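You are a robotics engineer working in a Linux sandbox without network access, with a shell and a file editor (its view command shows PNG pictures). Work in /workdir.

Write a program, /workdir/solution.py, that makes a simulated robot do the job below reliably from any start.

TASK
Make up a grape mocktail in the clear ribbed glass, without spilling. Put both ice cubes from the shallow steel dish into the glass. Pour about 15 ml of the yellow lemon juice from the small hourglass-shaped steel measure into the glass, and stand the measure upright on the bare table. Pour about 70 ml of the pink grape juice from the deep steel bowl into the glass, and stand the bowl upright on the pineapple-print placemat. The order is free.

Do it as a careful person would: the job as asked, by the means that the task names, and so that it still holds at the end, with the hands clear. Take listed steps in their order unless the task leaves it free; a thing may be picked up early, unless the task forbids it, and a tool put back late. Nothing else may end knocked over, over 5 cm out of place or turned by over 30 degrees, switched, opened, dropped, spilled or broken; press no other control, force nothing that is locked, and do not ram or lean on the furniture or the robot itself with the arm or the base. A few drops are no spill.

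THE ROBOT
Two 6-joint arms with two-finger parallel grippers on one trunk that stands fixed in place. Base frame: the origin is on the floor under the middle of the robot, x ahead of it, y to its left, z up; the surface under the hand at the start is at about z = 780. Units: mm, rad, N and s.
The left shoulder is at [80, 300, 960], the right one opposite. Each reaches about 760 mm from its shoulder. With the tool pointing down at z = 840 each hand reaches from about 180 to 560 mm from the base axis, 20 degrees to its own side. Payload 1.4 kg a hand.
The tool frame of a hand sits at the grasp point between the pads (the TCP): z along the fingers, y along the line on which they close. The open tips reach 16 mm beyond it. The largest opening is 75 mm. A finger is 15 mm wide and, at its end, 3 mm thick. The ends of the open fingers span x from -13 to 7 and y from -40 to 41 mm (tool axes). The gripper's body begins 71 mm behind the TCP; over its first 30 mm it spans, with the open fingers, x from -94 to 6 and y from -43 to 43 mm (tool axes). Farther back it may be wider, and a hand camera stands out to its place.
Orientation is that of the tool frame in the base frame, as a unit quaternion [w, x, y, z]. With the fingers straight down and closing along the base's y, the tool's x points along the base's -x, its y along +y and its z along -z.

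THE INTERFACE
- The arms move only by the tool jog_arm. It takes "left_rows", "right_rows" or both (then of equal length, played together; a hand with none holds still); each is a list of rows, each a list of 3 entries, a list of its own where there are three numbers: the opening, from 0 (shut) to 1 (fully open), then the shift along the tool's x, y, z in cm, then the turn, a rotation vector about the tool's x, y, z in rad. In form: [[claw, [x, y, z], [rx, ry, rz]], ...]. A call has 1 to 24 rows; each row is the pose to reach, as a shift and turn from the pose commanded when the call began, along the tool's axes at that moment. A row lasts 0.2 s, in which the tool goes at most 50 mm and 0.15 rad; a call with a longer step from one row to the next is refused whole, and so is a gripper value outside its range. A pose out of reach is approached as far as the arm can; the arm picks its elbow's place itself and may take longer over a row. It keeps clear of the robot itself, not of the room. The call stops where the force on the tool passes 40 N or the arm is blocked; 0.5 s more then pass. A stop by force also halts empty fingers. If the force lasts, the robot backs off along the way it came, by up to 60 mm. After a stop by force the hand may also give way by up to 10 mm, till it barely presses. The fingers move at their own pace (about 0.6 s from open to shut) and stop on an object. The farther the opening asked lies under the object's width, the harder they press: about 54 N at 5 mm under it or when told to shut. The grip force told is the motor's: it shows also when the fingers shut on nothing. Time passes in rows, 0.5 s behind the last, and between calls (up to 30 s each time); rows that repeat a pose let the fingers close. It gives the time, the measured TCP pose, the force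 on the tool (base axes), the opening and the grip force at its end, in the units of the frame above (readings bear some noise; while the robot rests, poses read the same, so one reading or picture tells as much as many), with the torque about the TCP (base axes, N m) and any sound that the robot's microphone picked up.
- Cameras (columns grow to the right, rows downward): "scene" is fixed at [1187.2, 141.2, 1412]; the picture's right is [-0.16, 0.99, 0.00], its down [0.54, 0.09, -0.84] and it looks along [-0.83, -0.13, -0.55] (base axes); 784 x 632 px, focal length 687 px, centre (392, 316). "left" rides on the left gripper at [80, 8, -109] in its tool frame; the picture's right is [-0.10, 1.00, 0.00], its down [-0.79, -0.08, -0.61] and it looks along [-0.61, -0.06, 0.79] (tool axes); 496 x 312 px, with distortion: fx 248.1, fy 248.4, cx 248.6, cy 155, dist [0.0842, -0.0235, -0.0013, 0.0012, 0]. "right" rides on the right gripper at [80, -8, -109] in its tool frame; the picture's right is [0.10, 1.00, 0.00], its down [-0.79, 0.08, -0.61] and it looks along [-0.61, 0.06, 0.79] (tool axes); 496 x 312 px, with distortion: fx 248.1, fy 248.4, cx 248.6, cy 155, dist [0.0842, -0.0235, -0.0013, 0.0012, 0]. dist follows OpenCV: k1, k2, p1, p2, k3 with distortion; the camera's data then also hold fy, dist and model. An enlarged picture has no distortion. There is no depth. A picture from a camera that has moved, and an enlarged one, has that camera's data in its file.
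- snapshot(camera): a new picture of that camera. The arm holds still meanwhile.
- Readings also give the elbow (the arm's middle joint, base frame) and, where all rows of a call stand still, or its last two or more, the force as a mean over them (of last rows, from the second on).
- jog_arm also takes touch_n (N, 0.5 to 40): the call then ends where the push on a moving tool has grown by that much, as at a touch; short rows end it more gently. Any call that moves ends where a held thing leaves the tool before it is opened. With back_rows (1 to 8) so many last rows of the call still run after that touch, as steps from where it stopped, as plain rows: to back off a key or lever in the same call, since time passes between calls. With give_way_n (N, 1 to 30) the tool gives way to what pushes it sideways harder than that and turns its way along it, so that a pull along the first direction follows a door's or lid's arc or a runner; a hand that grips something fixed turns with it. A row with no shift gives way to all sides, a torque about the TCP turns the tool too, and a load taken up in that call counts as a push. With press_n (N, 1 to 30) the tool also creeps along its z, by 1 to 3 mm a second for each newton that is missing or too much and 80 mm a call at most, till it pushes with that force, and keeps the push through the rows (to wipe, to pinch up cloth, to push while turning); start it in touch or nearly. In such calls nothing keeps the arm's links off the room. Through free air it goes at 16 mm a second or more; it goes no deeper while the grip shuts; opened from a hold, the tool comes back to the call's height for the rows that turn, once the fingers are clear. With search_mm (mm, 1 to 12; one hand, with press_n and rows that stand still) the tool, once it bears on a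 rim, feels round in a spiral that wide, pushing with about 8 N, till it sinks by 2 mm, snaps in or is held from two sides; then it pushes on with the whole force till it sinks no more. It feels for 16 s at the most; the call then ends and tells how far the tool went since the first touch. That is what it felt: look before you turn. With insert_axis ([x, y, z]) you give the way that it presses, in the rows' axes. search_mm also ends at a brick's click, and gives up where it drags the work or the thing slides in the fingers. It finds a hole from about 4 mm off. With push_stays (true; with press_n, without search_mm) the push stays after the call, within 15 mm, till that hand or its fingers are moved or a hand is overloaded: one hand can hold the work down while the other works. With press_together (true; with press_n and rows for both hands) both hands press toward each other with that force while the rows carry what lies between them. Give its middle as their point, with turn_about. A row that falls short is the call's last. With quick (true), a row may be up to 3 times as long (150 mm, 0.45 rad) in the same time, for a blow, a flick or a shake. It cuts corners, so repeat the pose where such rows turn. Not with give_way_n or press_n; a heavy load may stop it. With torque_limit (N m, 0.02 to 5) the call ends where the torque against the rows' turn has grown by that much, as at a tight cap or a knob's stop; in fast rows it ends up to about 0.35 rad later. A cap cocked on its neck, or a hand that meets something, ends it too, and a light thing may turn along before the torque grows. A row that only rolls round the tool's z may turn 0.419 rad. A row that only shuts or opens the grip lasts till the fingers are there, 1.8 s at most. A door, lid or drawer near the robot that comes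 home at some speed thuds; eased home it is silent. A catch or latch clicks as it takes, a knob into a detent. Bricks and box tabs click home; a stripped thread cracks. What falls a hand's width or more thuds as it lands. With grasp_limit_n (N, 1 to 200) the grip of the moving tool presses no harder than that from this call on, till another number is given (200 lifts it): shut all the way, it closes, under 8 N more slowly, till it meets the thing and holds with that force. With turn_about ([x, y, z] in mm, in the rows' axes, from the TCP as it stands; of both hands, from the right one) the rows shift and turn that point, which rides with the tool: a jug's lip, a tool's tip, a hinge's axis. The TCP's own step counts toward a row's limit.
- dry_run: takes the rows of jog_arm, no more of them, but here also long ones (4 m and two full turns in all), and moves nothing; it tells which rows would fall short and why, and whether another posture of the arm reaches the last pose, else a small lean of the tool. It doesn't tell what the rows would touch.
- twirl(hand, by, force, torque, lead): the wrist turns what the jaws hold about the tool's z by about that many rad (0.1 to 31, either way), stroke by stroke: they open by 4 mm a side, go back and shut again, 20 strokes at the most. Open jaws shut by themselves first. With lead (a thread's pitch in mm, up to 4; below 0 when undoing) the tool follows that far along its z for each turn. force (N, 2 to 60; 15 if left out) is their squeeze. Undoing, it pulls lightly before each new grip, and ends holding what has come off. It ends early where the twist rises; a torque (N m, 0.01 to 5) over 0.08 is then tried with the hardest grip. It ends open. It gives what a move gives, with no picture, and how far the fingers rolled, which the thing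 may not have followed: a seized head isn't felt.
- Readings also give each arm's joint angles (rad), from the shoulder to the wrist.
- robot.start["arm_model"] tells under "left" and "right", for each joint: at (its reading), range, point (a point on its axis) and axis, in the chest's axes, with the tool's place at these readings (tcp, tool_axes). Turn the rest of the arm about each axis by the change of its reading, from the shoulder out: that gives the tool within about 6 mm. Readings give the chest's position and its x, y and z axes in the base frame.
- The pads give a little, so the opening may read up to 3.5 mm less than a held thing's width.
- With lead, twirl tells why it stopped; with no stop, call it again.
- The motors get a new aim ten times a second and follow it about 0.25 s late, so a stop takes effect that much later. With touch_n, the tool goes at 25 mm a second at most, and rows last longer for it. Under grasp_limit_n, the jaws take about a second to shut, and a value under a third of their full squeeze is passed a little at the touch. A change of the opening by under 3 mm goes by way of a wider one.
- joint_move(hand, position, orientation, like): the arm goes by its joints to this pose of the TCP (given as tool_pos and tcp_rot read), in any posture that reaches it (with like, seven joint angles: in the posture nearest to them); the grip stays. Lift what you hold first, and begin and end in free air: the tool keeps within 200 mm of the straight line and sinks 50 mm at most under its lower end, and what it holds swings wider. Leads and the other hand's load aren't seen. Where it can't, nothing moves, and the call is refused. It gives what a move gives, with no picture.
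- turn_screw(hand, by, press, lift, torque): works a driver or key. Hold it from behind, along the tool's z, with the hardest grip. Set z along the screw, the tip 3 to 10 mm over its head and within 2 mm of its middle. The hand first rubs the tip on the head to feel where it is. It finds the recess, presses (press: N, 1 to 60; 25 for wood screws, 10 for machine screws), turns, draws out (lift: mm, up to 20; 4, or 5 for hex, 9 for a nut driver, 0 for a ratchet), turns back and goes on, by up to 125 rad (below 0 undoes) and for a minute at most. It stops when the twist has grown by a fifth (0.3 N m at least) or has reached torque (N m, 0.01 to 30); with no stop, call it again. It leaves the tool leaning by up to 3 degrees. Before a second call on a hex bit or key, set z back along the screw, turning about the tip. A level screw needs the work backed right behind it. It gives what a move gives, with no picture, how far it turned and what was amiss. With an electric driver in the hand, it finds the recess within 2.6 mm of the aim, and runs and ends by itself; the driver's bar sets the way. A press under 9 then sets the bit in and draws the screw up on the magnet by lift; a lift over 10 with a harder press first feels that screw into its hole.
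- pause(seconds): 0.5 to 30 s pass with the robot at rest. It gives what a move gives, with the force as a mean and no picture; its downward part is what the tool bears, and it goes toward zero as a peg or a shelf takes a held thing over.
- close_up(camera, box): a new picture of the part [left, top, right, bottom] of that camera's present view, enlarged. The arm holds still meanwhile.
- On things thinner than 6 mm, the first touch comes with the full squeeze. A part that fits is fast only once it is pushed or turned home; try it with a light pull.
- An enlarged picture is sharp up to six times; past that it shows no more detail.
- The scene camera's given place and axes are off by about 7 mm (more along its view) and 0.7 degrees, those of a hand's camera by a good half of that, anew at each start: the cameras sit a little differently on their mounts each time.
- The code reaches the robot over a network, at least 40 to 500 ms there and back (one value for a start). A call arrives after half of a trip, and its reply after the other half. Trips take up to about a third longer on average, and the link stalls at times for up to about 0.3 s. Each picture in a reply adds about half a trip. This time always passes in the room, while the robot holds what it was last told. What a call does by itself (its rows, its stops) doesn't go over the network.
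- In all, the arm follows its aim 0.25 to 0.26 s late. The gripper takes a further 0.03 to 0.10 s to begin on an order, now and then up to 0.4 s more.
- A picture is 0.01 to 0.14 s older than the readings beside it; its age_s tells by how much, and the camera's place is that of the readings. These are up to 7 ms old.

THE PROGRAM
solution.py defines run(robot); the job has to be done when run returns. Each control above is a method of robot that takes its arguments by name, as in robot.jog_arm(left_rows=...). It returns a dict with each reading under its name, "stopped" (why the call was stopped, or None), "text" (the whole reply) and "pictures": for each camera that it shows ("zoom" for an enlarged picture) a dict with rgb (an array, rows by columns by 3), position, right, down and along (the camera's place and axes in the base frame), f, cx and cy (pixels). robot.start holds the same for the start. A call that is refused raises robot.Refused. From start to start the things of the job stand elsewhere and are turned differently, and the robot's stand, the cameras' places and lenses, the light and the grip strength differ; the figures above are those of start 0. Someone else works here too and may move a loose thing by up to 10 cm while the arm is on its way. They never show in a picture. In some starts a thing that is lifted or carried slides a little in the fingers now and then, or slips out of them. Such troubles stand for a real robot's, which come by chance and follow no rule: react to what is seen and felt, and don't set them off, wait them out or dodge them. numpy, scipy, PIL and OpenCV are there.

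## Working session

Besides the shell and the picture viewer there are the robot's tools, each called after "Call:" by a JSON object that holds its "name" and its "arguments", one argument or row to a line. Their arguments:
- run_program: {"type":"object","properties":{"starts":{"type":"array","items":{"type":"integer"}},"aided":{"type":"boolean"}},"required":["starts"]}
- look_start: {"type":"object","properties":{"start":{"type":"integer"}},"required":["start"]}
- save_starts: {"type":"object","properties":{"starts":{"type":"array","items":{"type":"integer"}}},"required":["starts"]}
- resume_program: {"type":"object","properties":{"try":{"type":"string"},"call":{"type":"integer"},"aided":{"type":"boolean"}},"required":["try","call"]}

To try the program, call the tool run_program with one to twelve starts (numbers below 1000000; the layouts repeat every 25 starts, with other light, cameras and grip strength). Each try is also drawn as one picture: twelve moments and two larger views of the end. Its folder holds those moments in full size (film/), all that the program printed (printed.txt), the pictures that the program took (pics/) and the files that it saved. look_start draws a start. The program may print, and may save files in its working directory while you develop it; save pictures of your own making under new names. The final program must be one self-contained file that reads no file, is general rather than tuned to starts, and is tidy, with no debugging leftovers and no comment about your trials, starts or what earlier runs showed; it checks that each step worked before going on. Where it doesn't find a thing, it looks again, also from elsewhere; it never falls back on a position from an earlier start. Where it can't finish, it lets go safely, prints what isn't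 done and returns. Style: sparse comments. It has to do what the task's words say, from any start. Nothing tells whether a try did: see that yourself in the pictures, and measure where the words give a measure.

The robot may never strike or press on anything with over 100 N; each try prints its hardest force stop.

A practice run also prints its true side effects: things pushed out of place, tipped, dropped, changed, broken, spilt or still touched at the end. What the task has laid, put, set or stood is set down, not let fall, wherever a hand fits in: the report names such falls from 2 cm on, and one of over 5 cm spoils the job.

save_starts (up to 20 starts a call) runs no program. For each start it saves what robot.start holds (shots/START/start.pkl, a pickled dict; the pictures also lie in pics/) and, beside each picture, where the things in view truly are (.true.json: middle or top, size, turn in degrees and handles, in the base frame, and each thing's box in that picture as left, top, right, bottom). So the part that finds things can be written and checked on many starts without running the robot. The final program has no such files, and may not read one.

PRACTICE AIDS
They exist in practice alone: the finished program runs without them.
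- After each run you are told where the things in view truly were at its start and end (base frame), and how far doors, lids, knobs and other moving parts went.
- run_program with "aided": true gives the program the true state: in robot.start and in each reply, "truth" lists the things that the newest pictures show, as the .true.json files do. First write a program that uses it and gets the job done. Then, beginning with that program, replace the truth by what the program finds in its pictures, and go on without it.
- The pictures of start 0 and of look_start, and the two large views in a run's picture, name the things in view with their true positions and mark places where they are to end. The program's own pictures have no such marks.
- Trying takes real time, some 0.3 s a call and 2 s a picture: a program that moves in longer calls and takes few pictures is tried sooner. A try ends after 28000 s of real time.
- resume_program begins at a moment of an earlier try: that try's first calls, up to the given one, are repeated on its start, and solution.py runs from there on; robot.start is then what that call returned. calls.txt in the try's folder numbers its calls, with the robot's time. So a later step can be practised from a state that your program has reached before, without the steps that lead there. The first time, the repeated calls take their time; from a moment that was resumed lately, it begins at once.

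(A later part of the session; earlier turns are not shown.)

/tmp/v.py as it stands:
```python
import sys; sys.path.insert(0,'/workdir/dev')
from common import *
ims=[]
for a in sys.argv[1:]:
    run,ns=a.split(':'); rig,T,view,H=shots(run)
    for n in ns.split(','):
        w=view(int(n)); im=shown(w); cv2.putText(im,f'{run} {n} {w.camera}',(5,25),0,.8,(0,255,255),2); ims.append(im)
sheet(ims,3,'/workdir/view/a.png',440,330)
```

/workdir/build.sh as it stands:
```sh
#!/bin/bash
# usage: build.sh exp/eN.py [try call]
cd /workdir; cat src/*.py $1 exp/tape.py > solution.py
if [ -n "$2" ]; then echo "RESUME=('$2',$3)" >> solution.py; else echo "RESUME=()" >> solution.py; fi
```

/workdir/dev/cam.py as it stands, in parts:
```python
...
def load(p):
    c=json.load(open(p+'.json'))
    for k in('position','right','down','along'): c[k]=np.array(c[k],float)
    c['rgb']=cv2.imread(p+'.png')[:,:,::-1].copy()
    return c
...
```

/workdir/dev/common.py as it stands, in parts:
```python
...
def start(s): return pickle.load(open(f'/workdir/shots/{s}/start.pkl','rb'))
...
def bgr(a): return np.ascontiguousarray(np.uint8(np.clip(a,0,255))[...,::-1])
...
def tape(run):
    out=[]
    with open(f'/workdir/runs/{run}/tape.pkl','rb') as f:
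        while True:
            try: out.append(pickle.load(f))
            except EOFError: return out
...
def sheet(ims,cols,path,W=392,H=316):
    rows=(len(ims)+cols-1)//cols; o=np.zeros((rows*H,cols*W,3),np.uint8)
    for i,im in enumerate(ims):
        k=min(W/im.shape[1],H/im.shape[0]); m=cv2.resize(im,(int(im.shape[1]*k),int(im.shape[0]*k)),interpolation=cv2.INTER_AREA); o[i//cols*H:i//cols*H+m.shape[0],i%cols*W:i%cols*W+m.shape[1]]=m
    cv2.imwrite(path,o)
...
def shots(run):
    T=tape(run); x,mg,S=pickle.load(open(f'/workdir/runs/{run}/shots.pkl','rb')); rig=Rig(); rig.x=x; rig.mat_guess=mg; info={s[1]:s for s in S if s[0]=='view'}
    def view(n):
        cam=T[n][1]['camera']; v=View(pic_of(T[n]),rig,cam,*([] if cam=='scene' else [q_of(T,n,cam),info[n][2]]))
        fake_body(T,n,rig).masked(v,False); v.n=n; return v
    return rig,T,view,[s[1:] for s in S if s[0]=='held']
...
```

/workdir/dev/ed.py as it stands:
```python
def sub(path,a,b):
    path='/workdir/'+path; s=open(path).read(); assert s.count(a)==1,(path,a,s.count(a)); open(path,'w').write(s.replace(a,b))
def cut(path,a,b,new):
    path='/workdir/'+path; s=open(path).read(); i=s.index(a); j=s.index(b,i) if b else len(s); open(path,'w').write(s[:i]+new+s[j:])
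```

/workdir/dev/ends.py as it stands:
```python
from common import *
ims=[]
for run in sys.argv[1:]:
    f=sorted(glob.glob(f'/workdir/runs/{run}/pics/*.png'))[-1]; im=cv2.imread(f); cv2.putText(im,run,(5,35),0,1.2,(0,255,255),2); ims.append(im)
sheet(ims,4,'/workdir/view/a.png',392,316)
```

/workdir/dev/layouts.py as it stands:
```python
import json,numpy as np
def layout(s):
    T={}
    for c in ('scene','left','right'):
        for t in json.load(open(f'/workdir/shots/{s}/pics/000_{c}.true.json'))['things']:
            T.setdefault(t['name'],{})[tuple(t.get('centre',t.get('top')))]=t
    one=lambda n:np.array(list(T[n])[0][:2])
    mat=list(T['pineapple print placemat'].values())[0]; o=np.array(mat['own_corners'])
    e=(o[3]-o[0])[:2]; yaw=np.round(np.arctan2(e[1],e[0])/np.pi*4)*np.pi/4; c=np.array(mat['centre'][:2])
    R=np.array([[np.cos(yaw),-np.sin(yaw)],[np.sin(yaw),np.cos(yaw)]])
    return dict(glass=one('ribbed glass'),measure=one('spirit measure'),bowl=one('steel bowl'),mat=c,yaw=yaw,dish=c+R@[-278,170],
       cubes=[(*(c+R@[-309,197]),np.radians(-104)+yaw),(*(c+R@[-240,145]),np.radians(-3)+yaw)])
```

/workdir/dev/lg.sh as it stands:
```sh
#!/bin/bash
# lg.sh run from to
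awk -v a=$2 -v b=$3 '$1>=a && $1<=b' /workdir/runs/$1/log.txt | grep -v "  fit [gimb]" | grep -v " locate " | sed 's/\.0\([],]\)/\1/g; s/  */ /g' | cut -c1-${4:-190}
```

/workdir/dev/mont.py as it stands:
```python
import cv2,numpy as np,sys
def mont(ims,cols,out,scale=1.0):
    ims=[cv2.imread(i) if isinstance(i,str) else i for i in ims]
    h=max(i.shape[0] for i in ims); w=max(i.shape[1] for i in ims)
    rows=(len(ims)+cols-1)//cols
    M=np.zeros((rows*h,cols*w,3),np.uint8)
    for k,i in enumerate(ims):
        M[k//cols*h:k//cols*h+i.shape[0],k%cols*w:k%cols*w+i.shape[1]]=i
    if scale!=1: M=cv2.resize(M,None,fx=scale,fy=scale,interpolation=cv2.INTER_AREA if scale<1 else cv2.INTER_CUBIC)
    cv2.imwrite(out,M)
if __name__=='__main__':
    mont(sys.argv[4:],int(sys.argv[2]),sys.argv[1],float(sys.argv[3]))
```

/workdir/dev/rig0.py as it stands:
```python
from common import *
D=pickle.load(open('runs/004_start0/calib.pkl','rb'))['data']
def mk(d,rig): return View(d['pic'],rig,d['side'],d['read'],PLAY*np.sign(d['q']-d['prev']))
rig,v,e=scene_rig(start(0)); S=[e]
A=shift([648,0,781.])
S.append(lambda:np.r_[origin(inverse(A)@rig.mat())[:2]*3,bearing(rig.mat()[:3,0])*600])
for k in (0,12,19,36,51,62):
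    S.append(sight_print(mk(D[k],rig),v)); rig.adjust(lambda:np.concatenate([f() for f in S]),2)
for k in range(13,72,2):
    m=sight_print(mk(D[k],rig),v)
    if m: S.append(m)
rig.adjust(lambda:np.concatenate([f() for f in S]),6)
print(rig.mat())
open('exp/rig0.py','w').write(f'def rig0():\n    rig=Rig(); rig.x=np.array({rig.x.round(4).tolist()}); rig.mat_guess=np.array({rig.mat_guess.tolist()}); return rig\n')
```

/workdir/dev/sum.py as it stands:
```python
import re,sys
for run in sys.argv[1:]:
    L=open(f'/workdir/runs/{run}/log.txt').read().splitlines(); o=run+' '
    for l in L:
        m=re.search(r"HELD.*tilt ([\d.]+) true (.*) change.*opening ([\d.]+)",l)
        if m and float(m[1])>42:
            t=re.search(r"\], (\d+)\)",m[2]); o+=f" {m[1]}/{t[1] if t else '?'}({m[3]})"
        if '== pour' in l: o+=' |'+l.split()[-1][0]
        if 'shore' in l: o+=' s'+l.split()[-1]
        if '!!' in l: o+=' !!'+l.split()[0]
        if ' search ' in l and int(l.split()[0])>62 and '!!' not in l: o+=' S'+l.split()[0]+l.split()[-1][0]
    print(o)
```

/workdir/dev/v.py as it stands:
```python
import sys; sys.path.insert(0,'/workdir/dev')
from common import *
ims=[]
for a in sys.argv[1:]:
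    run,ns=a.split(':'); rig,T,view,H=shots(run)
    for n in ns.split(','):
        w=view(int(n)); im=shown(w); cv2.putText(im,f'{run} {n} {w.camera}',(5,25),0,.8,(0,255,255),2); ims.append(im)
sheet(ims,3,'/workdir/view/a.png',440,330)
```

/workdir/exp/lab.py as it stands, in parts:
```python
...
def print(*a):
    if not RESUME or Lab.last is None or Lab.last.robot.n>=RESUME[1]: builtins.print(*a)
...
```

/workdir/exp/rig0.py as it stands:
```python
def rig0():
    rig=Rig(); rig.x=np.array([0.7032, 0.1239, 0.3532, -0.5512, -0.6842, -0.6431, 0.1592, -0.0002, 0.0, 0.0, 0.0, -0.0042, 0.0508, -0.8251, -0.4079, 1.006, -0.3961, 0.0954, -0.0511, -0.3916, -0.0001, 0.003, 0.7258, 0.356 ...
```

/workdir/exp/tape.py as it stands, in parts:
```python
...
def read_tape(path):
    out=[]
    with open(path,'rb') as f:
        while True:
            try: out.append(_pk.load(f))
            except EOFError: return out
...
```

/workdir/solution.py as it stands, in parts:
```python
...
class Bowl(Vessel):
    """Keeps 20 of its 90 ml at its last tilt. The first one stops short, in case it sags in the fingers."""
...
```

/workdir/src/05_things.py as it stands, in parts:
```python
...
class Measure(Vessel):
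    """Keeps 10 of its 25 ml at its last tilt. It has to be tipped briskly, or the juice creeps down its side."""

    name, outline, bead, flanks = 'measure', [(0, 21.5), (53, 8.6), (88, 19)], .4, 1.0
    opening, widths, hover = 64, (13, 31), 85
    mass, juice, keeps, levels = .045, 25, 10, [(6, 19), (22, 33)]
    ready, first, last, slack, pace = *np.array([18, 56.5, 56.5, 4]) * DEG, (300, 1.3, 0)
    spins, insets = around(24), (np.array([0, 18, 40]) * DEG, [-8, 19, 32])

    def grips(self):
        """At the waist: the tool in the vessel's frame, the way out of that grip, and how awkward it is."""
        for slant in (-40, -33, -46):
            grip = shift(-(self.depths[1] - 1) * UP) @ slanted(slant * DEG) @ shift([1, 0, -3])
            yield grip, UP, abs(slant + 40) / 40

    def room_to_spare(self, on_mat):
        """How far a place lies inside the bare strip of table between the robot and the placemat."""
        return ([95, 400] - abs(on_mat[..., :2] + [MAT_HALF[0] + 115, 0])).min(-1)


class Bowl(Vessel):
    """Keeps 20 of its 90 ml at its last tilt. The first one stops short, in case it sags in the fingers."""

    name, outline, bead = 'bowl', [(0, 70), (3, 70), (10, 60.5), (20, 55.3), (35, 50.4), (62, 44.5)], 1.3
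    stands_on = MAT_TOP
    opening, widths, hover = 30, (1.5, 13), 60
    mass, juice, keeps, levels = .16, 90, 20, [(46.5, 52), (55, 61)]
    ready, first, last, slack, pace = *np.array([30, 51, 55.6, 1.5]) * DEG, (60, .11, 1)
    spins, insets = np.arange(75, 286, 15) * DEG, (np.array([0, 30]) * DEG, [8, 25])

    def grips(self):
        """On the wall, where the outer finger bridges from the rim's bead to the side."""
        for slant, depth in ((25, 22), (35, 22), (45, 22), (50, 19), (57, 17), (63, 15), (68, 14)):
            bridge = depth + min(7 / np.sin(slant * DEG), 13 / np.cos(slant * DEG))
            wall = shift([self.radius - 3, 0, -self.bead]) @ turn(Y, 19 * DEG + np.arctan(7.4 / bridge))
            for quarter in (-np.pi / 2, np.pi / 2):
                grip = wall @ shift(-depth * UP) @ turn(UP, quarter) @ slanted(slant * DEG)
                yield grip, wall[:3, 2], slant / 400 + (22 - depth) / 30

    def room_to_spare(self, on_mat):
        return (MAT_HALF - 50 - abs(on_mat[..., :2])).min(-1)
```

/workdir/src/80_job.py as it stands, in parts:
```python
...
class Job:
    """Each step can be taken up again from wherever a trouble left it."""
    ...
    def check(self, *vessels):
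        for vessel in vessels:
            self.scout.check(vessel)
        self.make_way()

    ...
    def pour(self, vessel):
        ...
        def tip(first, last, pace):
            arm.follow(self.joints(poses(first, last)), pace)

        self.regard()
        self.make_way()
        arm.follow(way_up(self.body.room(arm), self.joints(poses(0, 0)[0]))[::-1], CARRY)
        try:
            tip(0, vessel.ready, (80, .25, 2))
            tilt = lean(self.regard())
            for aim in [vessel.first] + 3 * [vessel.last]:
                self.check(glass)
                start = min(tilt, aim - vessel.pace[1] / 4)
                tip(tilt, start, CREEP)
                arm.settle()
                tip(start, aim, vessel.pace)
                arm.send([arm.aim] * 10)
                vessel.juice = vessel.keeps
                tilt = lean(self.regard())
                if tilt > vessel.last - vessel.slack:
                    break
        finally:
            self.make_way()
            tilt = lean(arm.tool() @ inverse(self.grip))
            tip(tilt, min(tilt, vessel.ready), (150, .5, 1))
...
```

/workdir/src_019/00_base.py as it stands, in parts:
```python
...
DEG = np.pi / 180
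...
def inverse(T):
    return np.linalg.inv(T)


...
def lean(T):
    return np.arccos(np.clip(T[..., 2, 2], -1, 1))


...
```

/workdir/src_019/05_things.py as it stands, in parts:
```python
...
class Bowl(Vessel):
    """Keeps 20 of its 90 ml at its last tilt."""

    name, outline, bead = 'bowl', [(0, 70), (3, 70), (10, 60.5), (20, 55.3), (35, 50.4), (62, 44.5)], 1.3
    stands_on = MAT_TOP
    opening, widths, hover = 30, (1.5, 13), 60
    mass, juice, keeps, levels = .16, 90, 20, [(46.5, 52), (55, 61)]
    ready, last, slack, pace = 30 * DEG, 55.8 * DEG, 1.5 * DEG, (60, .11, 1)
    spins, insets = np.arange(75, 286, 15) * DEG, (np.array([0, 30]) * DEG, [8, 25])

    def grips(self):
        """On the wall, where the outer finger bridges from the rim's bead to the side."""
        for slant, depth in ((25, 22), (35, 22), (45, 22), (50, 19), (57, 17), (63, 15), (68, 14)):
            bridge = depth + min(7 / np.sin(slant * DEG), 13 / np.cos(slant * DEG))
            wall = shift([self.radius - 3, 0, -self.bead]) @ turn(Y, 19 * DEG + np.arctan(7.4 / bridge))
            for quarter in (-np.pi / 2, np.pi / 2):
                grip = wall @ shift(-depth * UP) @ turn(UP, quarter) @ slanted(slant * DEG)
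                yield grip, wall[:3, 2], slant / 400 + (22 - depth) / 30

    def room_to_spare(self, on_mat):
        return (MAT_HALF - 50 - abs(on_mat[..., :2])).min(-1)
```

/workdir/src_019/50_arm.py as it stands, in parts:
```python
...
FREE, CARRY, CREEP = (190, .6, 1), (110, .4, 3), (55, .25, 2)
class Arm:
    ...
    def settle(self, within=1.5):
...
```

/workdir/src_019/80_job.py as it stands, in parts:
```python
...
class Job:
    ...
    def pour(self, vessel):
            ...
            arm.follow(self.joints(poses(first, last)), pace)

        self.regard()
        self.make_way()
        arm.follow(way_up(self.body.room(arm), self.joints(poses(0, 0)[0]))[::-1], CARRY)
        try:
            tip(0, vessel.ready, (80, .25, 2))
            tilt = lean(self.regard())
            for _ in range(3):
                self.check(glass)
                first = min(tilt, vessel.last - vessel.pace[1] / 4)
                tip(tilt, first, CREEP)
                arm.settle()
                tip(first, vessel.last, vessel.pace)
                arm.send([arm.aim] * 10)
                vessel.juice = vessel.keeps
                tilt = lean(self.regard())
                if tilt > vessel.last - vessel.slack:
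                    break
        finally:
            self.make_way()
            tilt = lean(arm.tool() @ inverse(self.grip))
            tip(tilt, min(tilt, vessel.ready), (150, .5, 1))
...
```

View /workdir/view/a.png

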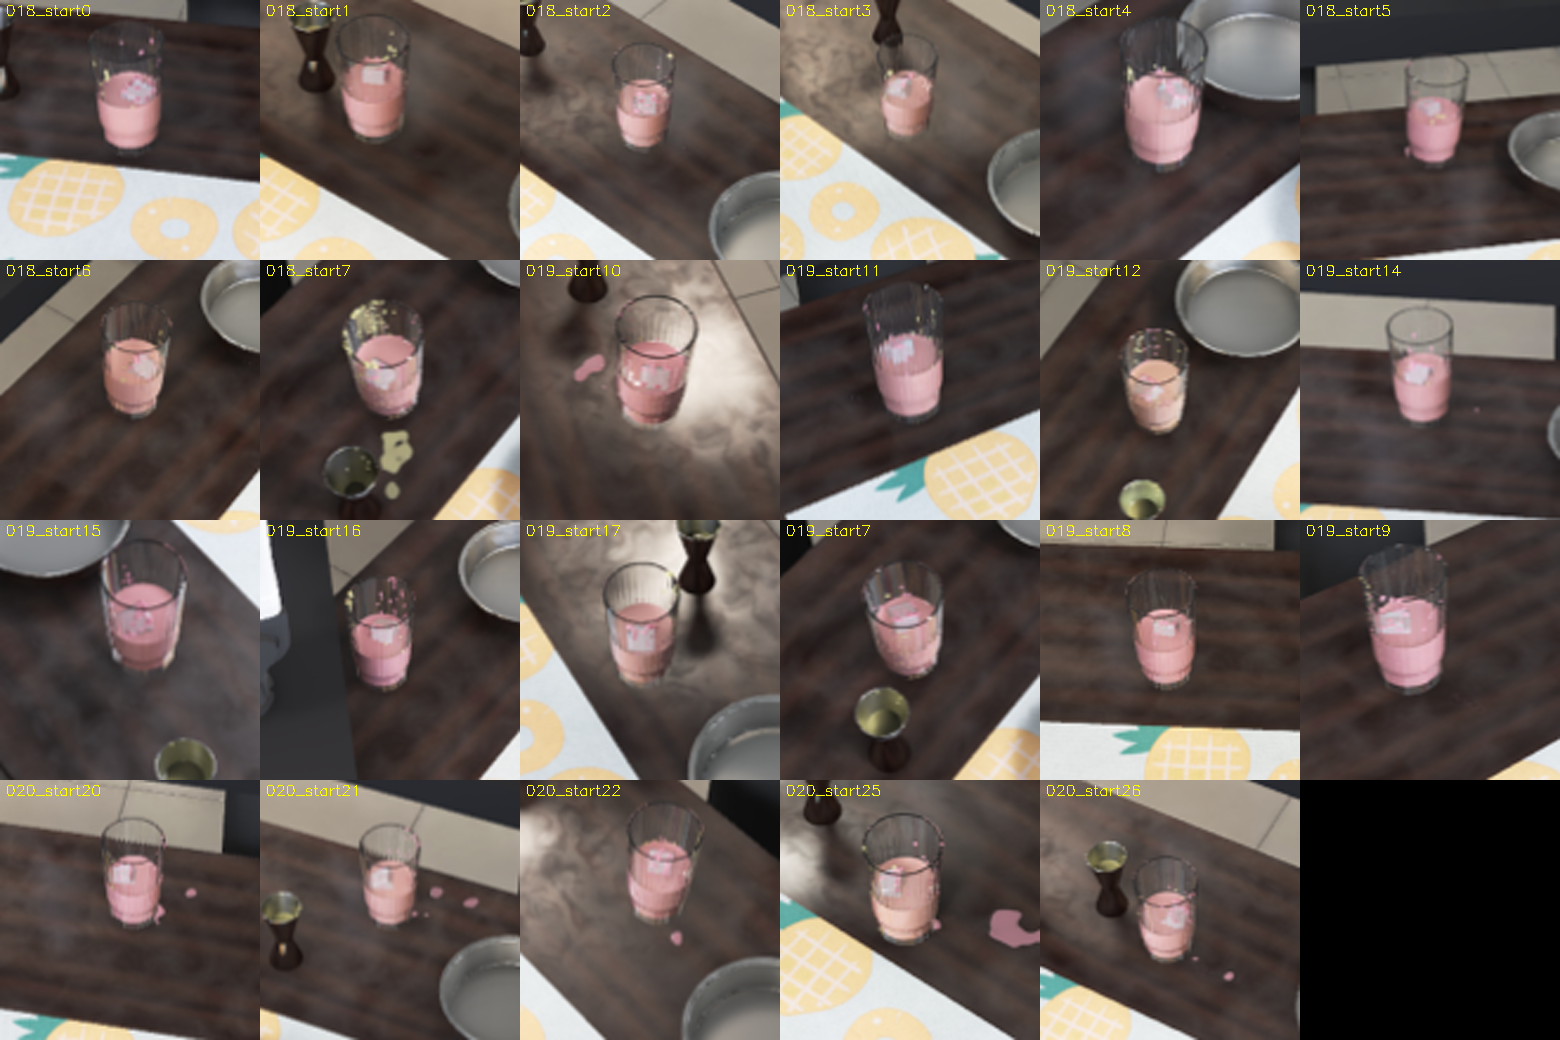

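```bash
cd /workdir; export OMP_NUM_THREADS=1; cat > dev/pours.py <<'E'
from common import *
ims=[]
for run in sys.argv[2:]:
    rig,T,view,H=shots(run)
    for ns,name,tool,grip in H:
        if name==sys.argv[1] and lean(tool@inverse(grip))>.75:
            for n in ns:
                w=view(n); im=bgr(w.rgb); cv2.putText(im,f'{run} {n} {w.camera}',(5,25),0,.8,(0,255,255),2); ims.append(im)
sheet(ims,4,'/workdir/view/a.png',392,316)
E
python dev/pours.py bowl 020_start25 020_start21 019_start10; dev/lg.sh 020_start25 225 256 | grep -v cubes
```

```text
 225 311 grip 0 -> 5.7 miss [-0.5 1. 0.7]
 226 312 == pour bowl
 232 320 above 0 16 right [ 1.1 0.3 1.8 0.3 0.6 -0.2]
 234 320 fit_held [('scene', 233), ('right', 234)] 2.9 True
 234 320 HELD [374.7 25.9 954.5] tilt 3.0 true [([377, 25, 954], 3)] change [2.2 1.3 3.8] [-1.8 2.5 1.7] opening 5.7
 238 327 fit_held [('scene', 237), ('right', 238)] 31.3 True
 238 327 HELD [381.1 18.4 929.1] tilt 31.5 true [([383, 17, 927], 31)] change [ 1.6 -1. 1.1] [-0.3 -0.8 1.5] opening 5.7
 245 337 fit_held [('scene', 244), ('right', 245)] 52.1 True
 245 337 HELD [387.3 10.7 941.8] tilt 51.0 true [([388, 10, 941], 51)] change [-1.4 0.2 -1.2] [-0.8 0.7 -0.3] opening 5.7
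 251 344 fit_held [('scene', 250), ('right', 251)] 55.8 True
 251 344 HELD [386.4 7.5 947.5] tilt 55.7 true [([387, 6, 945], 56)] change [ 1.4 -1.2 0.7] [-0.1 0. 1.1] opening 5.7
 255 350 fit_held [('scene', 254), ('right', 255)] 1.1 True
 255 350 HELD [374. 21.2 889. ] tilt 1.0 true [([376, 20, 888], 1)] change [-1.8 2.6 -0.7] [ 0.9 -0.1 -2.4] opening 5.7
 256 350 shore scene 256 (46.5, 52) 0.22
 256 350 shore scene 256 (55, 61) 0.75
 256 350 == stand bowl
```

View /workdir/view/a.png

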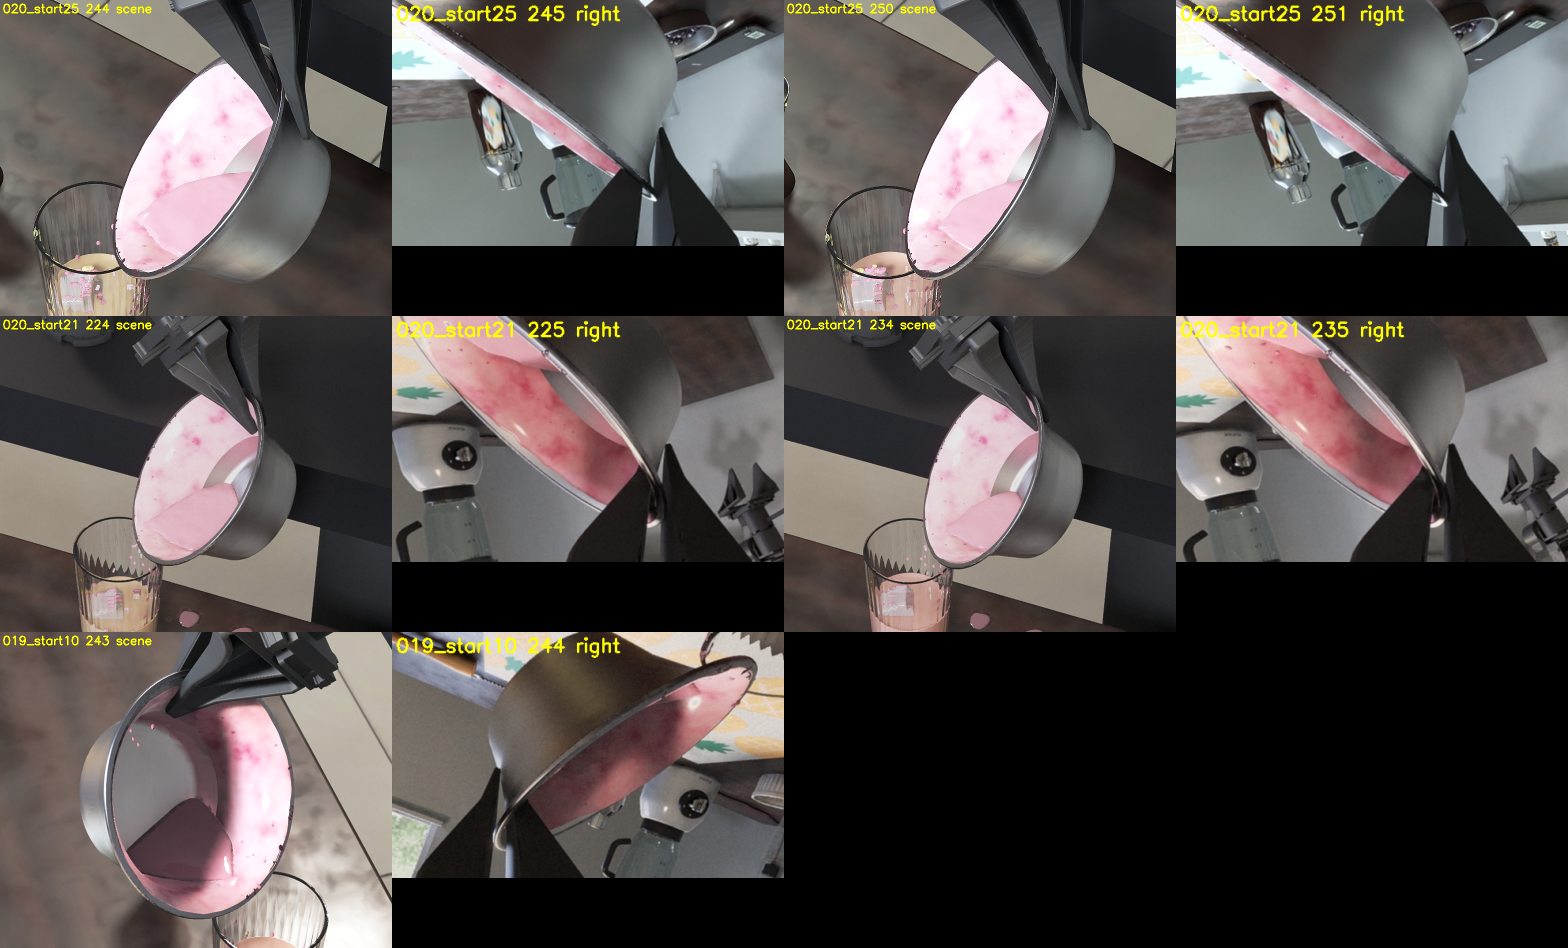

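```bash
cd /workdir; export OMP_NUM_THREADS=1; for r in 020_start25 020_start21 020_start20 019_start10 020_start26; do n=$(grep -E "fit_held.* (29|30|31|32)\.[0-9] " runs/$r/log.txt | head -1); echo $r $n; done; cat > exp/e40.py <<'E'

# ---- development only: variants of the pour ----
import json as _js
_CFG=_js.load(open('/workdir/exp/variants.json'))
_regard0=Job.regard
def _regard(s):
    r=s.body.robot
    if r.n>=len(r._old)-1 and not hasattr(s,'_v'):
        f=f'/workdir/exp/count_{RESUME[0]}'; k=int(open(f).read()) if _os.path.exists(f) else 0; open(f,'w').write(str(k+1))
        s._v=_CFG['variants'][k%len(_CFG['variants'])]; print('variant',s._v); exec(s._v,globals())
    return _regard0(s)
Job.regard=_regard
E
cat > exp/auto.py <<'E'
_run1=run
def run(robot):
    global RESUME
    RESUME=next((t,n) for t,n in _CFG['cases'] if abs(read_tape(f'/workdir/runs/{t}/tape.pkl')[n][2]['clock']-robot.start['clock'])<.3)
    _run1(robot)
E
sed -n '234,238p' runs/020_start25/calls.txt
```

```text
020_start25 238 327 fit_held [('scene', 237), ('right', 238)] 31.3 True
020_start21 219 340 fit_held [('scene', 218), ('right', 219)] 30.6 True
020_start20 219 351 fit_held [('scene', 218), ('right', 219)] 31.4 True
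019_start10 237 414 fit_held [('scene', 236), ('right', 237)] 31.1 True
020_start26 228 350 fit_held [('scene', 227), ('right', 228)] 30.0 True
234 320.8 s close_up
235 323.9 s jog_arm
236 327.1 s jog_arm
237 327.2 s close_up
238 327.3 s close_up
```

```bash
cd /workdir; rm -f exp/count_*; cat > exp/variants.json <<'E'
{"cases":[["020_start25",236],["020_start21",217],["020_start20",217]],
 "variants":["Bowl.first=Bowl.last; Bowl.pace=(60,.11,1)","Bowl.first=Bowl.last; Bowl.pace=(100,.22,1)","Bowl.first=Bowl.last; Bowl.pace=(150,.4,1)"]}
E
./build.sh "exp/log.py exp/e40.py"; cat exp/auto.py >> solution.py
```

```text
(no output)
```

Call:
{"name": "resume_program", "arguments": {
  "try": "020_start25",
  "call": 236,
  "aided": true
}}

```text
start 25: the program ran to its end; ended at 403 s after 34 calls; force stops 0; side effects: none; picture: runs/021_start25/film.png
truly, at the start (base frame, mm): ice cube middle [339.0, 197.0, 792.0], turned -104.0 degrees; ribbed glass middle [426.0, -60.0, 838.0], turned -100.0 degrees; ice cube middle [408.0, 145.0, 792.0], turned -3.0 degrees; spirit measure middle [368.0, -212.0, 824.0], turned -96.0 degrees; dark wooden table top [670.0, 0.0, 780.0], turned -90.0 degrees; steel bowl middle [728.0, -50.0, 812.0], turned 82.0 degrees; pineapple print placemat middle [648.0, 0.0, 781.0], its own corners [[468.0, 260.0, 781.0], [468.0, -260.0, 781.0], [828.0, -260.0, 781.0], [828.0, 260.0, 781.0]], 100% lying open; ice dish middle [370.0, 170.0, 798.0], turned -90.0 degrees; black grape middle [524.0, 340.0, 791.0], turned -83.0 degrees; black grape middle [515.0, 364.0, 790.0], turned -174.0 degrees; black grape middle [556.0, 336.0, 791.0], turned 39.0 degrees; black grape middle [557.0, 369.0, 791.0], turned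 119.0 degrees; grape dish middle [560.0, 375.0, 798.0], turned -90.0 degrees; black grape middle [586.0, 353.0, 790.0], turned -62.0 degrees; black grape middle [594.0, 331.0, 791.0], turned -145.0 degrees; black grape middle [607.0, 369.0, 790.0], turned 50.0 degrees
truly, at the end (base frame, mm): ice cube middle [423.0, -55.0, 815.0], turned 126.0 degrees; ribbed glass middle [426.0, -60.0, 838.0], turned -100.0 degrees; ice cube middle [431.0, -68.0, 834.0], turned -150.0 degrees; spirit measure middle [367.0, -210.0, 824.0], turned -105.0 degrees; dark wooden table top [670.0, 0.0, 780.0], turned -90.0 degrees; steel bowl middle [713.0, -52.0, 812.0], turned 73.0 degrees; pineapple print placemat middle [648.0, 0.0, 781.0], its own corners [[468.0, 260.0, 781.0], [468.0, -260.0, 781.0], [828.0, -260.0, 781.0], [828.0, 260.0, 781.0]], 100% lying open; lemon half middle [525.0, -545.0, 813.0], turned -90.0 degrees; sugar spoon middle [558.0, 488.0, 784.0], turned 2.0 degrees; black grape middle [515.0, 364.0, 790.0], turned -174.0 degrees; lemon half middle [560.0, -615.0, 811.0], turned 10.0 degrees; black grape middle [524.0, 340.0, 791.0], turned -83.0 degrees; grape dish middle [560.0, 375.0, 798.0], turned -90.0 degrees; black grape middle [557.0, 369.0, 791.0], turned 119.0 degrees; black grape middle [556.0, 336.0, 791.0], turned 39.0 degrees; lemon half middle [615.0, -550.0, 814.0], turned -40.0 degrees
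truly, parts that move: kitchen scale tare button slides from 0 (shut) to 2 (open) mm: -0 at the start, -0 to -0 on the way, -0 at the end
variant Bowl.first=Bowl.last; Bowl.pace=(60,.11,1)
```

Call:
{"name": "resume_program", "arguments": {
  "try": "020_start25",
  "call": 236,
  "aided": true
}}

```text
start 25: the program ran to its end; ended at 401 s after 35 calls; force stops 0; side effects: none; picture: runs/022_start25/film.png
truly, at the start (base frame, mm): ice cube middle [339.0, 197.0, 792.0], turned -104.0 degrees; ribbed glass middle [426.0, -60.0, 838.0], turned -100.0 degrees; ice cube middle [408.0, 145.0, 792.0], turned -3.0 degrees; spirit measure middle [368.0, -212.0, 824.0], turned -96.0 degrees; dark wooden table top [670.0, 0.0, 780.0], turned -90.0 degrees; steel bowl middle [728.0, -50.0, 812.0], turned 82.0 degrees; pineapple print placemat middle [648.0, 0.0, 781.0], its own corners [[468.0, 260.0, 781.0], [468.0, -260.0, 781.0], [828.0, -260.0, 781.0], [828.0, 260.0, 781.0]], 100% lying open; ice dish middle [370.0, 170.0, 798.0], turned -90.0 degrees; black grape middle [524.0, 340.0, 791.0], turned -83.0 degrees; black grape middle [515.0, 364.0, 790.0], turned -174.0 degrees; black grape middle [556.0, 336.0, 791.0], turned 39.0 degrees; black grape middle [557.0, 369.0, 791.0], turned 119.0 degrees; grape dish middle [560.0, 375.0, 798.0], turned -90.0 degrees; black grape middle [586.0, 353.0, 790.0], turned -62.0 degrees; black grape middle [594.0, 331.0, 791.0], turned -145.0 degrees; black grape middle [607.0, 369.0, 790.0], turned 50.0 degrees
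truly, at the end (base frame, mm): ribbed glass middle [426.0, -60.0, 838.0], turned -100.0 degrees; spirit measure middle [367.0, -210.0, 824.0], turned -105.0 degrees; dark wooden table top [670.0, 0.0, 780.0], turned -90.0 degrees; steel bowl middle [712.0, -50.0, 812.0], turned 74.0 degrees; pineapple print placemat middle [648.0, 0.0, 781.0], its own corners [[468.0, 260.0, 781.0], [468.0, -260.0, 781.0], [828.0, -260.0, 781.0], [828.0, 260.0, 781.0]], 100% lying open; kitchen scale tare button middle [494.0, 565.0, 799.0], slid to -0.0 (shut 0.0, open 2.0); lemon half middle [525.0, -545.0, 813.0], turned -90.0 degrees; black grape middle [510.0, 391.0, 791.0], turned 67.0 degrees; black grape middle [528.0, 407.0, 790.0], turned 144.0 degrees; sugar spoon middle [558.0, 488.0, 784.0], turned 2.0 degrees; black grape middle [515.0, 364.0, 790.0], turned -174.0 degrees; black grape middle [550.0, 422.0, 790.0], turned 12.0 degrees; black grape middle [555.0, 395.0, 790.0], turned -19.0 degrees; black grape middle [524.0, 340.0, 791.0], turned -83.0 degrees; lemon half middle [560.0, -615.0, 811.0], turned 10.0 degrees; grape dish middle [560.0, 375.0, 798.0], turned -90.0 degrees
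truly, parts that move: kitchen scale tare button slides from 0 (shut) to 2 (open) mm: -0 at the start, -0 to -0 on the way, -0 at the end
variant Bowl.first=Bowl.last; Bowl.pace=(100,.22,1)
```

Call:
{"name": "resume_program", "arguments": {
  "try": "020_start25",
  "call": 236,
  "aided": true
}}

```text
start 25: the program ran to its end; ended at 399 s after 33 calls; force stops 0; side effects: none; picture: runs/023_start25/film.png
truly, at the start (base frame, mm): ice cube middle [339.0, 197.0, 792.0], turned -104.0 degrees; ribbed glass middle [426.0, -60.0, 838.0], turned -100.0 degrees; ice cube middle [408.0, 145.0, 792.0], turned -3.0 degrees; spirit measure middle [368.0, -212.0, 824.0], turned -96.0 degrees; dark wooden table top [670.0, 0.0, 780.0], turned -90.0 degrees; steel bowl middle [728.0, -50.0, 812.0], turned 82.0 degrees; pineapple print placemat middle [648.0, 0.0, 781.0], its own corners [[468.0, 260.0, 781.0], [468.0, -260.0, 781.0], [828.0, -260.0, 781.0], [828.0, 260.0, 781.0]], 100% lying open; ice dish middle [370.0, 170.0, 798.0], turned -90.0 degrees; black grape middle [524.0, 340.0, 791.0], turned -83.0 degrees; black grape middle [515.0, 364.0, 790.0], turned -174.0 degrees; black grape middle [556.0, 336.0, 791.0], turned 39.0 degrees; black grape middle [557.0, 369.0, 791.0], turned 119.0 degrees; grape dish middle [560.0, 375.0, 798.0], turned -90.0 degrees; black grape middle [586.0, 353.0, 790.0], turned -62.0 degrees; black grape middle [594.0, 331.0, 791.0], turned -145.0 degrees; black grape middle [607.0, 369.0, 790.0], turned 50.0 degrees
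truly, at the end (base frame, mm): ribbed glass middle [426.0, -60.0, 838.0], turned -100.0 degrees; spirit measure middle [367.0, -210.0, 824.0], turned -105.0 degrees; dark wooden table top [670.0, 0.0, 780.0], turned -90.0 degrees; steel bowl middle [728.0, -52.0, 812.0], turned 74.0 degrees; pineapple print placemat middle [648.0, 0.0, 781.0], its own corners [[468.0, 260.0, 781.0], [468.0, -260.0, 781.0], [828.0, -260.0, 781.0], [828.0, 260.0, 781.0]], 100% lying open; kitchen scale tare button middle [494.0, 565.0, 799.0], slid to -0.0 (shut 0.0, open 2.0); lemon half middle [525.0, -545.0, 813.0], turned -90.0 degrees; black grape middle [510.0, 391.0, 791.0], turned 67.0 degrees; black grape middle [528.0, 407.0, 790.0], turned 144.0 degrees; sugar spoon middle [558.0, 488.0, 784.0], turned 2.0 degrees; black grape middle [515.0, 364.0, 790.0], turned -174.0 degrees; black grape middle [550.0, 422.0, 790.0], turned 12.0 degrees; black grape middle [555.0, 395.0, 790.0], turned -19.0 degrees; black grape middle [524.0, 340.0, 791.0], turned -83.0 degrees; lemon half middle [560.0, -615.0, 811.0], turned 10.0 degrees; grape dish middle [560.0, 375.0, 798.0], turned -90.0 degrees
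truly, parts that move: kitchen scale tare button slides from 0 (shut) to 2 (open) mm: -0 at the start, -0 to -0 on the way, -0 at the end
variant Bowl.first=Bowl.last; Bowl.pace=(150,.4,1)
```

```bash
cd /workdir; export OMP_NUM_THREADS=1; R="020_start25 021_start25 022_start25 023_start25"; python dev/sum.py $R; python dev/ends.py $R
```

```text
020_start25  |m 56.2/56(22.5) s0.24 s0.90 |b 51.0/51(5.7) 55.7/56(5.7) s0.22 s0.75
021_start25  |m 56.2/56(22.5) s0.24 s0.90 |b 55.5/56(5.7) s0.23 s0.75
022_start25  |m 56.2/56(22.5) s0.24 s0.90 |b 55.6/56(5.7) s0.20 s0.77
023_start25  |m 56.2/56(22.5) s0.24 s0.90 |b 55.5/56(5.7) s0.24 s0.68
```

View /workdir/view/a.png

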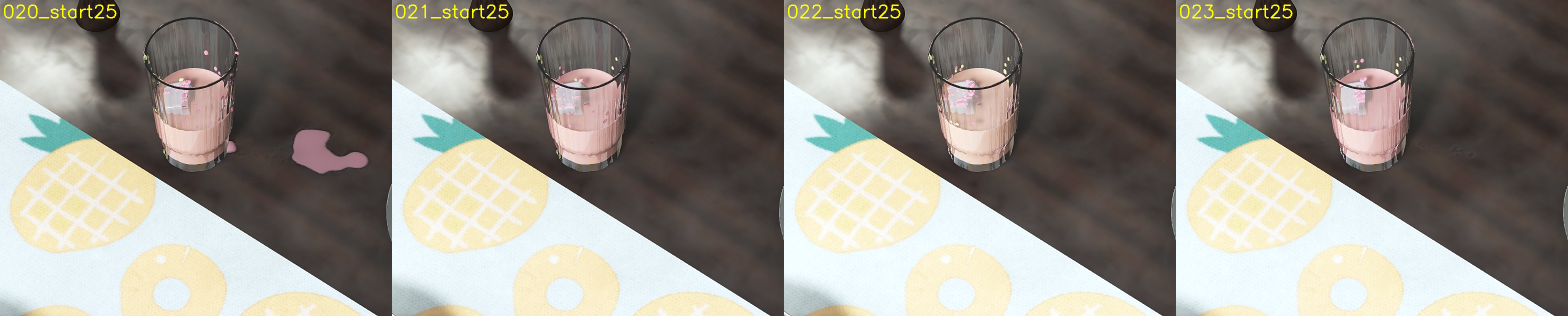

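```bash
cd /workdir; export OMP_NUM_THREADS=1; cat > /tmp/z.py <<'E'
import sys; sys.path.insert(0,'/workdir/dev')
from common import *
ims=[]
for run in ("021_start25","022_start25","023_start25"):
    f=sorted(glob.glob(f'/workdir/runs/{run}/pics/*.png'))[-1]; im=cv2.imread(f)[20:380,270:680]; ims.append(np.uint8(255*(im/255.)**.65))
sheet(ims,3,'/workdir/view/a.png',500,440)
E
python /tmp/z.py
```

```text
(no output)
```

View /workdir/view/a.png

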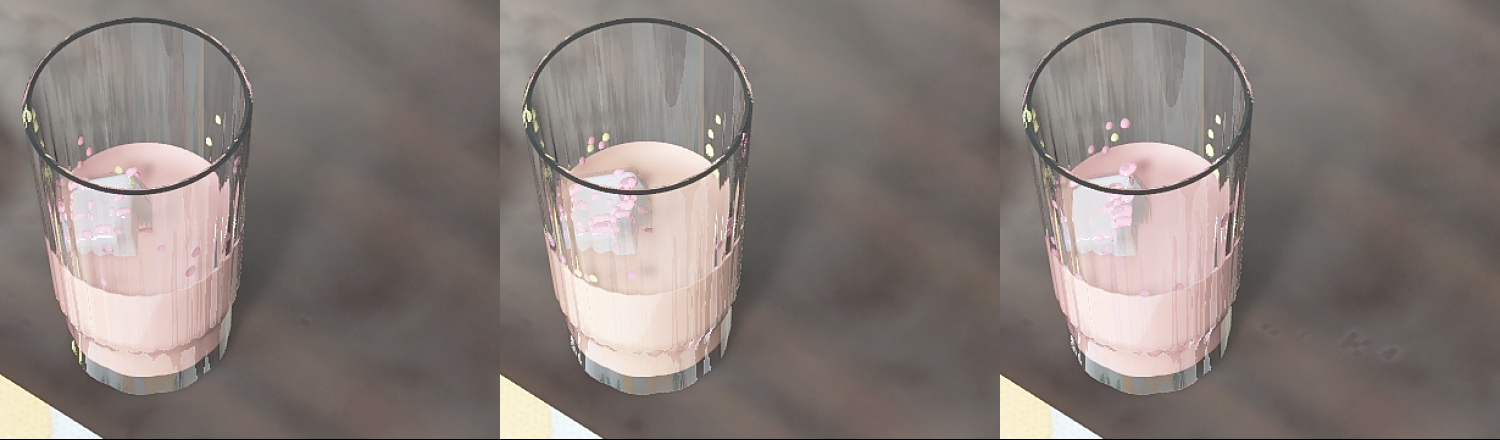

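```bash
cd /workdir; export OMP_NUM_THREADS=1; cat > /tmp/e.py <<'E'
import sys; sys.path.insert(0,'/workdir/dev')
from ed import sub
sub('src/05_things.py',"ready, first, last, slack, pace = *np.array([18, 56.5, 56.5, 4]) * DEG, (300, 1.3, 0)","ready, last, slack, pace = 18 * DEG, 56.5 * DEG, 4.5 * DEG, (300, 1.3, 0)")
sub('src/05_things.py',"ready, first, last, slack, pace = *np.array([30, 51, 55.6, 1.5]) * DEG, (60, .11, 1)","ready, last, slack, pace = 30 * DEG, 56 * DEG, 2 * DEG, (100, .21, 1)")
sub('src/05_things.py','''"""Keeps 20 of its 90 ml at its last tilt. The first one stops short, in case it sags in the fingers."""''','''"""Keeps 20 of its 90 ml at its last tilt."""''')
sub('src/80_job.py','''            for aim in [vessel.first] + 3 * [vessel.last]:
                self.check(glass)
                start = min(tilt, aim - vessel.pace[1] / 4)
                tip(tilt, start, CREEP)
                arm.settle()
                tip(start, aim, vessel.pace)
''','''            for _ in range(3):
                self.check(glass)
                first = min(tilt, vessel.last - vessel.pace[1] / 4)
                tip(tilt, first, CREEP)
                arm.settle()
                tip(first, vessel.last, vessel.pace)
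''')
E
python /tmp/e.py; awk '$1>=222 && $1<=296' runs/020_start19/log.txt | sed 's/\.0\([],]\)/\1/g; s/  */ /g' | cut -c1-110; grep -n "close_up" runs/020_start19/calls.txt | awk -F'[: ]' '$1>=226 && $1<=240 {printf "%s ",$1}'
```

```text
 226 378 fit bowl scene 226 [-0.4 -1.6 0. ] 0.78 shown 0.8
 226 378 locate bowl [ 739.8 -108.1 843. ] [([745, -102, 812], 0)]
 227 379 grip 0 -> 6.0 miss [-0.6 1.5 2.7]
 228 381 == pour bowl
 231 391 elsewhere left False
 231 391 search glass
 233 391 fit glass scene 233 [1.7 0.1 0. ] 0.46 shown 1.0
 234 396 elsewhere left True
 235 396 fit glass left 235 [ 3.1 -2.3 0. ] 0.29 shown 1.0
 236 400 elsewhere left True
 237 400 fit glass left 237 [12.1 1.8 0. ] 0.25 shown 1.0
 238 402 elsewhere left True
 239 402 fit glass left 239 [4.2 6.7 0. ] 0.06 shown 1.0
 241 402 fit glass left 241 [-0.4 -4.1 0. ] 0.69 shown 0.5
 241 402 elsewhere left False
 242 402 fit glass scene 242 [ 1.3 -1.5 0. ] 0.22 shown 1.0
 243 402 fit glass left 243 [-4.1 1.8 0. ] 0.17 shown 1.0
 244 402 fit glass scene 244 [-4.3 -7. 0. ] 0.09 shown 0.8
 245 402 fit glass left 245 [-2.8 2. 0. ] 0.32 shown 1.0
 245 402 elsewhere left False
 247 402 fit glass scene 247 [ 1.7 -0.7 0. ] 0.45 shown 1.0
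 248 402 fit glass left 248 [-8.3 3.5 0. ] 0.17 shown 1.0
 249 402 fit glass scene 249 [ 0.7 -1.1 0. ] 0.39 shown 1.0
 250 402 fit glass left 250 [5.9 5.6 0. ] 0.31 shown 0.6
 251 410 elsewhere left True
 253 410 fit glass scene 253 [-0.1 -1.1 0. ] 0.40 shown 1.0
 254 414 elsewhere left True
 255 414 fit glass left 255 [ 0.3 -11.6 0. ] 0.15 shown 1.0
 256 414 fit glass scene 256 [0.3 0.7 0. ] 0.32 shown 1.0
 257 418 elsewhere left True
 258 418 fit glass left 258 [ 3. -8.9 0. ] 0.20 shown 1.0
 259 418 fit glass scene 259 [-0. -0.1 0. ] 0.54 shown 0.6
 260 418 fit glass left 260 [-8.9 14.3 0. ] 0.20 shown 1.0
 261 421 elsewhere left True
 262 421 fit glass left 262 [-3.3 3.1 0. ] 0.12 shown 1.0
 263 427 elsewhere left True
 264 427 fit glass left 264 [-2.4 6.4 0. ] 0.12 shown 1.0
 265 429 elsewhere left True
 266 431 elsewhere left True
 266 431 !! search Trouble the glass is not to be seen standing anywhere ['search']
 267 432 grip 0 -> 6.0 miss [-2.5 0.5 -1.4]
 267 432 == add_juice bowl
 267 432 == pour bowl
 270 438 fit ice dish scene 270 [ 0. -0. 0.] 0.81 shown 1.0
 270 438 locate ice dish [416.5 15.8 816. ] [([421, 19, 798], 0)]
 270 438 above 0 16 right [1.3 0. 2. 0.7 0.6 0. ]
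 272 438 fit_held [('scene', 271), ('right', 272)] 2.3 True
 272 438 HELD [284.5 -50.7 952.1] tilt 2.2 true [([289, -49, 952], 2)] change [ 0.5 -4.4 1.5] [ 2.1 1.4 -0.3] 
 276 446 fit_held [('scene', 275), ('right', 276)] 30.4 True
 276 446 HELD [289.3 -58.3 926.9] tilt 30.2 true [([294, -56, 928], 30)] change [-0.9 0.5 -0.6] [-0.8 0.1 -0.8
 277 446 fit glass scene 277 [-0.2 0.5 0. ] 0.78 shown 0.5
 277 446 locate glass [ 349.1 -121.5 895. ] [([355, -119, 838], 0)]
 283 457 fit_held [('scene', 282), ('right', 283)] 51.1 True
 283 457 HELD [296.6 -64.2 939.9] tilt 51.2 true [([301, -62, 943], 51)] change [-0.9 -0.6 -0.1] [ 0.3 -0.3 -2
 284 457 fit glass scene 284 [-0.2 -0.1 0. ] 0.79 shown 0.5
 284 457 locate glass [ 348.9 -121.5 895. ] [([355, -119, 838], 0)]
 291 467 fit_held [('scene', 290), ('right', 291)] 55.4 True
 291 467 HELD [295.4 -69.5 945.8] tilt 55.1 true [([301, -67, 947], 55)] change [2.1 1.5 0.2] [ 0.1 0.3 -1.5] 
 295 473 fit_held [('scene', 294), ('right', 295)] 0.3 True
 295 473 HELD [281.7 -55. 887.9] tilt 0.5 true [([286, -53, 888], 0)] change [-0.4 -1.2 -0.8] [ 0.3 -0.1 0.9] 
 296 473 shore scene 296 (46.5, 52) 0.21
 296 473 shore scene 296 (55, 61) 0.62
 296 473 == stand bowl
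226 232 233 235 237 239 240 
```

```bash
cd /workdir; export OMP_NUM_THREADS=1; python dev/v.py 020_start19:232,241,277; grep -h "fit glass" runs/01[89]_*/log.txt runs/020_*/log.txt | awk '$NF<=0.6 {print $5, $(NF-2), $NF}' | sort | tr '\n' ';'; echo; grep -h -B0 "elsewhere" runs/01[89]_*/log.txt runs/020_*/log.txt | awk '{print $NF}' | sort | uniq -c
```

```text
left 0.31 0.6;left 0.41 0.5;left 0.59 0.5;left 0.60 0.5;left 0.60 0.6;left 0.62 0.4;left 0.63 0.6;left 0.66 0.5;left 0.68 0.4;left 0.69 0.5;left 0.69 0.5;left 0.71 0.6;left 0.72 0.6;left 0.73 0.6;left 0.74 0.6;left 0.75 0.6;left 0.75 0.6;left 0.76 0.6;left 0.77 0.6;left 0.78 0.6;left 0.79 0.6;left 0.80 0.5;left 0.80 0.6;left 0.81 0.6;left 0.82 0.6;left 0.82 0.6;left 0.83 0.5;left 0.83 0.6;left 0.83 0.6;left 0.84 0.5;left 0.84 0.6;left 0.85 0.4;left 0.86 0.6;left 0.87 0.6;left 0.87 0.6;left 0.88 0.6;left 0.88 0.6;left 0.89 0.6;left 0.89 0.6;left 0.89 0.6;left 0.94 0.6;left 0.94 0.6;left 0.95 0.6;right 0.48 0.6;right 0.52 0.6;right 0.61 0.6;right 0.62 0.6;right 0.64 0.5;right 0.64 0.6;right 0.66 0.6;right 0.67 0.5;right 0.67 0.6;right 0.68 0.5;right 0.68 0.6;right 0.70 0.4;right 0.71 0.5;right 0.71 0.6;right 0.71 0.6;right 0.72 0.4;right 0.72 0.5;right 0.72 0.5;right 0.72 0.6;right 0.73 0.6;right 0.74 0.4;right 0.75 0.5;right 0.75 0.6;right 0.76 0.4;right 0.76 0.5;right 0.78 0.5;right 0.79 0.5;right 0.79 0.5;right 0.79 0.6;right 0.80 0.5;right 0.81 0.5;right 0.81 0.6;right 0.82 0.6;right 0.82 0.6;right 0.83 0.4;right 0.83 0.5;right 0.83 0.6;right 0.83 0.6;right 0.83 0.6;right 0.84 0.5;right 0.84 0.6;right 0.84 0.6;right 0.85 0.5;right 0.85 0.5;right 0.85 0.6;right 0.85 0.6;right 0.86 0.6;right 0.87 0.6;right 0.87 0.6;right 0.88 0.6;right 0.89 0.5;right 0.90 0.5;right 0.90 0.6;right 0.90 0.6;right 0.91 0.6;right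 0.91 0.6;right 0.92 0.6;right 0.92 0.6;right 0.92 0.6;right 0.93 0.6;right 0.93 0.6;right 0.94 0.6;right 0.95 0.6;right 0.95 0.6;right 0.96 0.6;right 0.97 0.6;right 0.98 0.6;right 0.98 0.6;right 0.98 0.6;right 0.99 0.6;right 0.99 0.6;right 1.03 0.6;scene 0.49 0.5;scene 0.54 0.6;scene 0.62 0.6;scene 0.64 0.5;scene 0.65 0.5;scene 0.65 0.5;scene 0.67 0.5;scene 0.70 0.5;scene 0.70 0.5;scene 0.70 0.6;scene 0.70 0.6;scene 0.71 0.5;scene 0.71 0.5;scene 0.71 0.5;scene 0.71 0.6;scene 0.72 0.5;scene 0.72 0.5;scene 0.72 0.6;scene 0.73 0.5;scene 0.73 0.5;scene 0.73 0.5;scene 0.73 0.5;scene 0.73 0.6;scene 0.73 0.6;scene 0.73 0.6;scene 0.73 0.6;scene 0.74 0.5;scene 0.74 0.6;scene 0.75 0.6;scene 0.76 0.5;scene 0.76 0.6;scene 0.77 0.5;scene 0.77 0.6;scene 0.77 0.6;scene 0.78 0.5;scene 0.78 0.5;scene 0.78 0.6;scene 0.78 0.6;scene 0.78 0.6;scene 0.78 0.6;scene 0.78 0.6;scene 0.79 0.5;scene 0.79 0.6;scene 0.81 0.6;scene 0.82 0.5;scene 0.82 0.6;scene 0.83 0.5;scene 0.83 0.6;scene 0.84 0.5;scene 0.85 0.4;scene 0.85 0.5;scene 0.85 0.5;scene 0.85 0.5;scene 0.86 0.6;scene 0.87 0.6;scene 0.88 0.6;scene 0.90 0.6;scene 0.92 0.5;scene 0.94 0.6;scene 0.94 0.6;scene 0.97 0.6;scene 0.98 0.5;scene 0.99 0.6;
    292 --
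     42 False
    256 True
```

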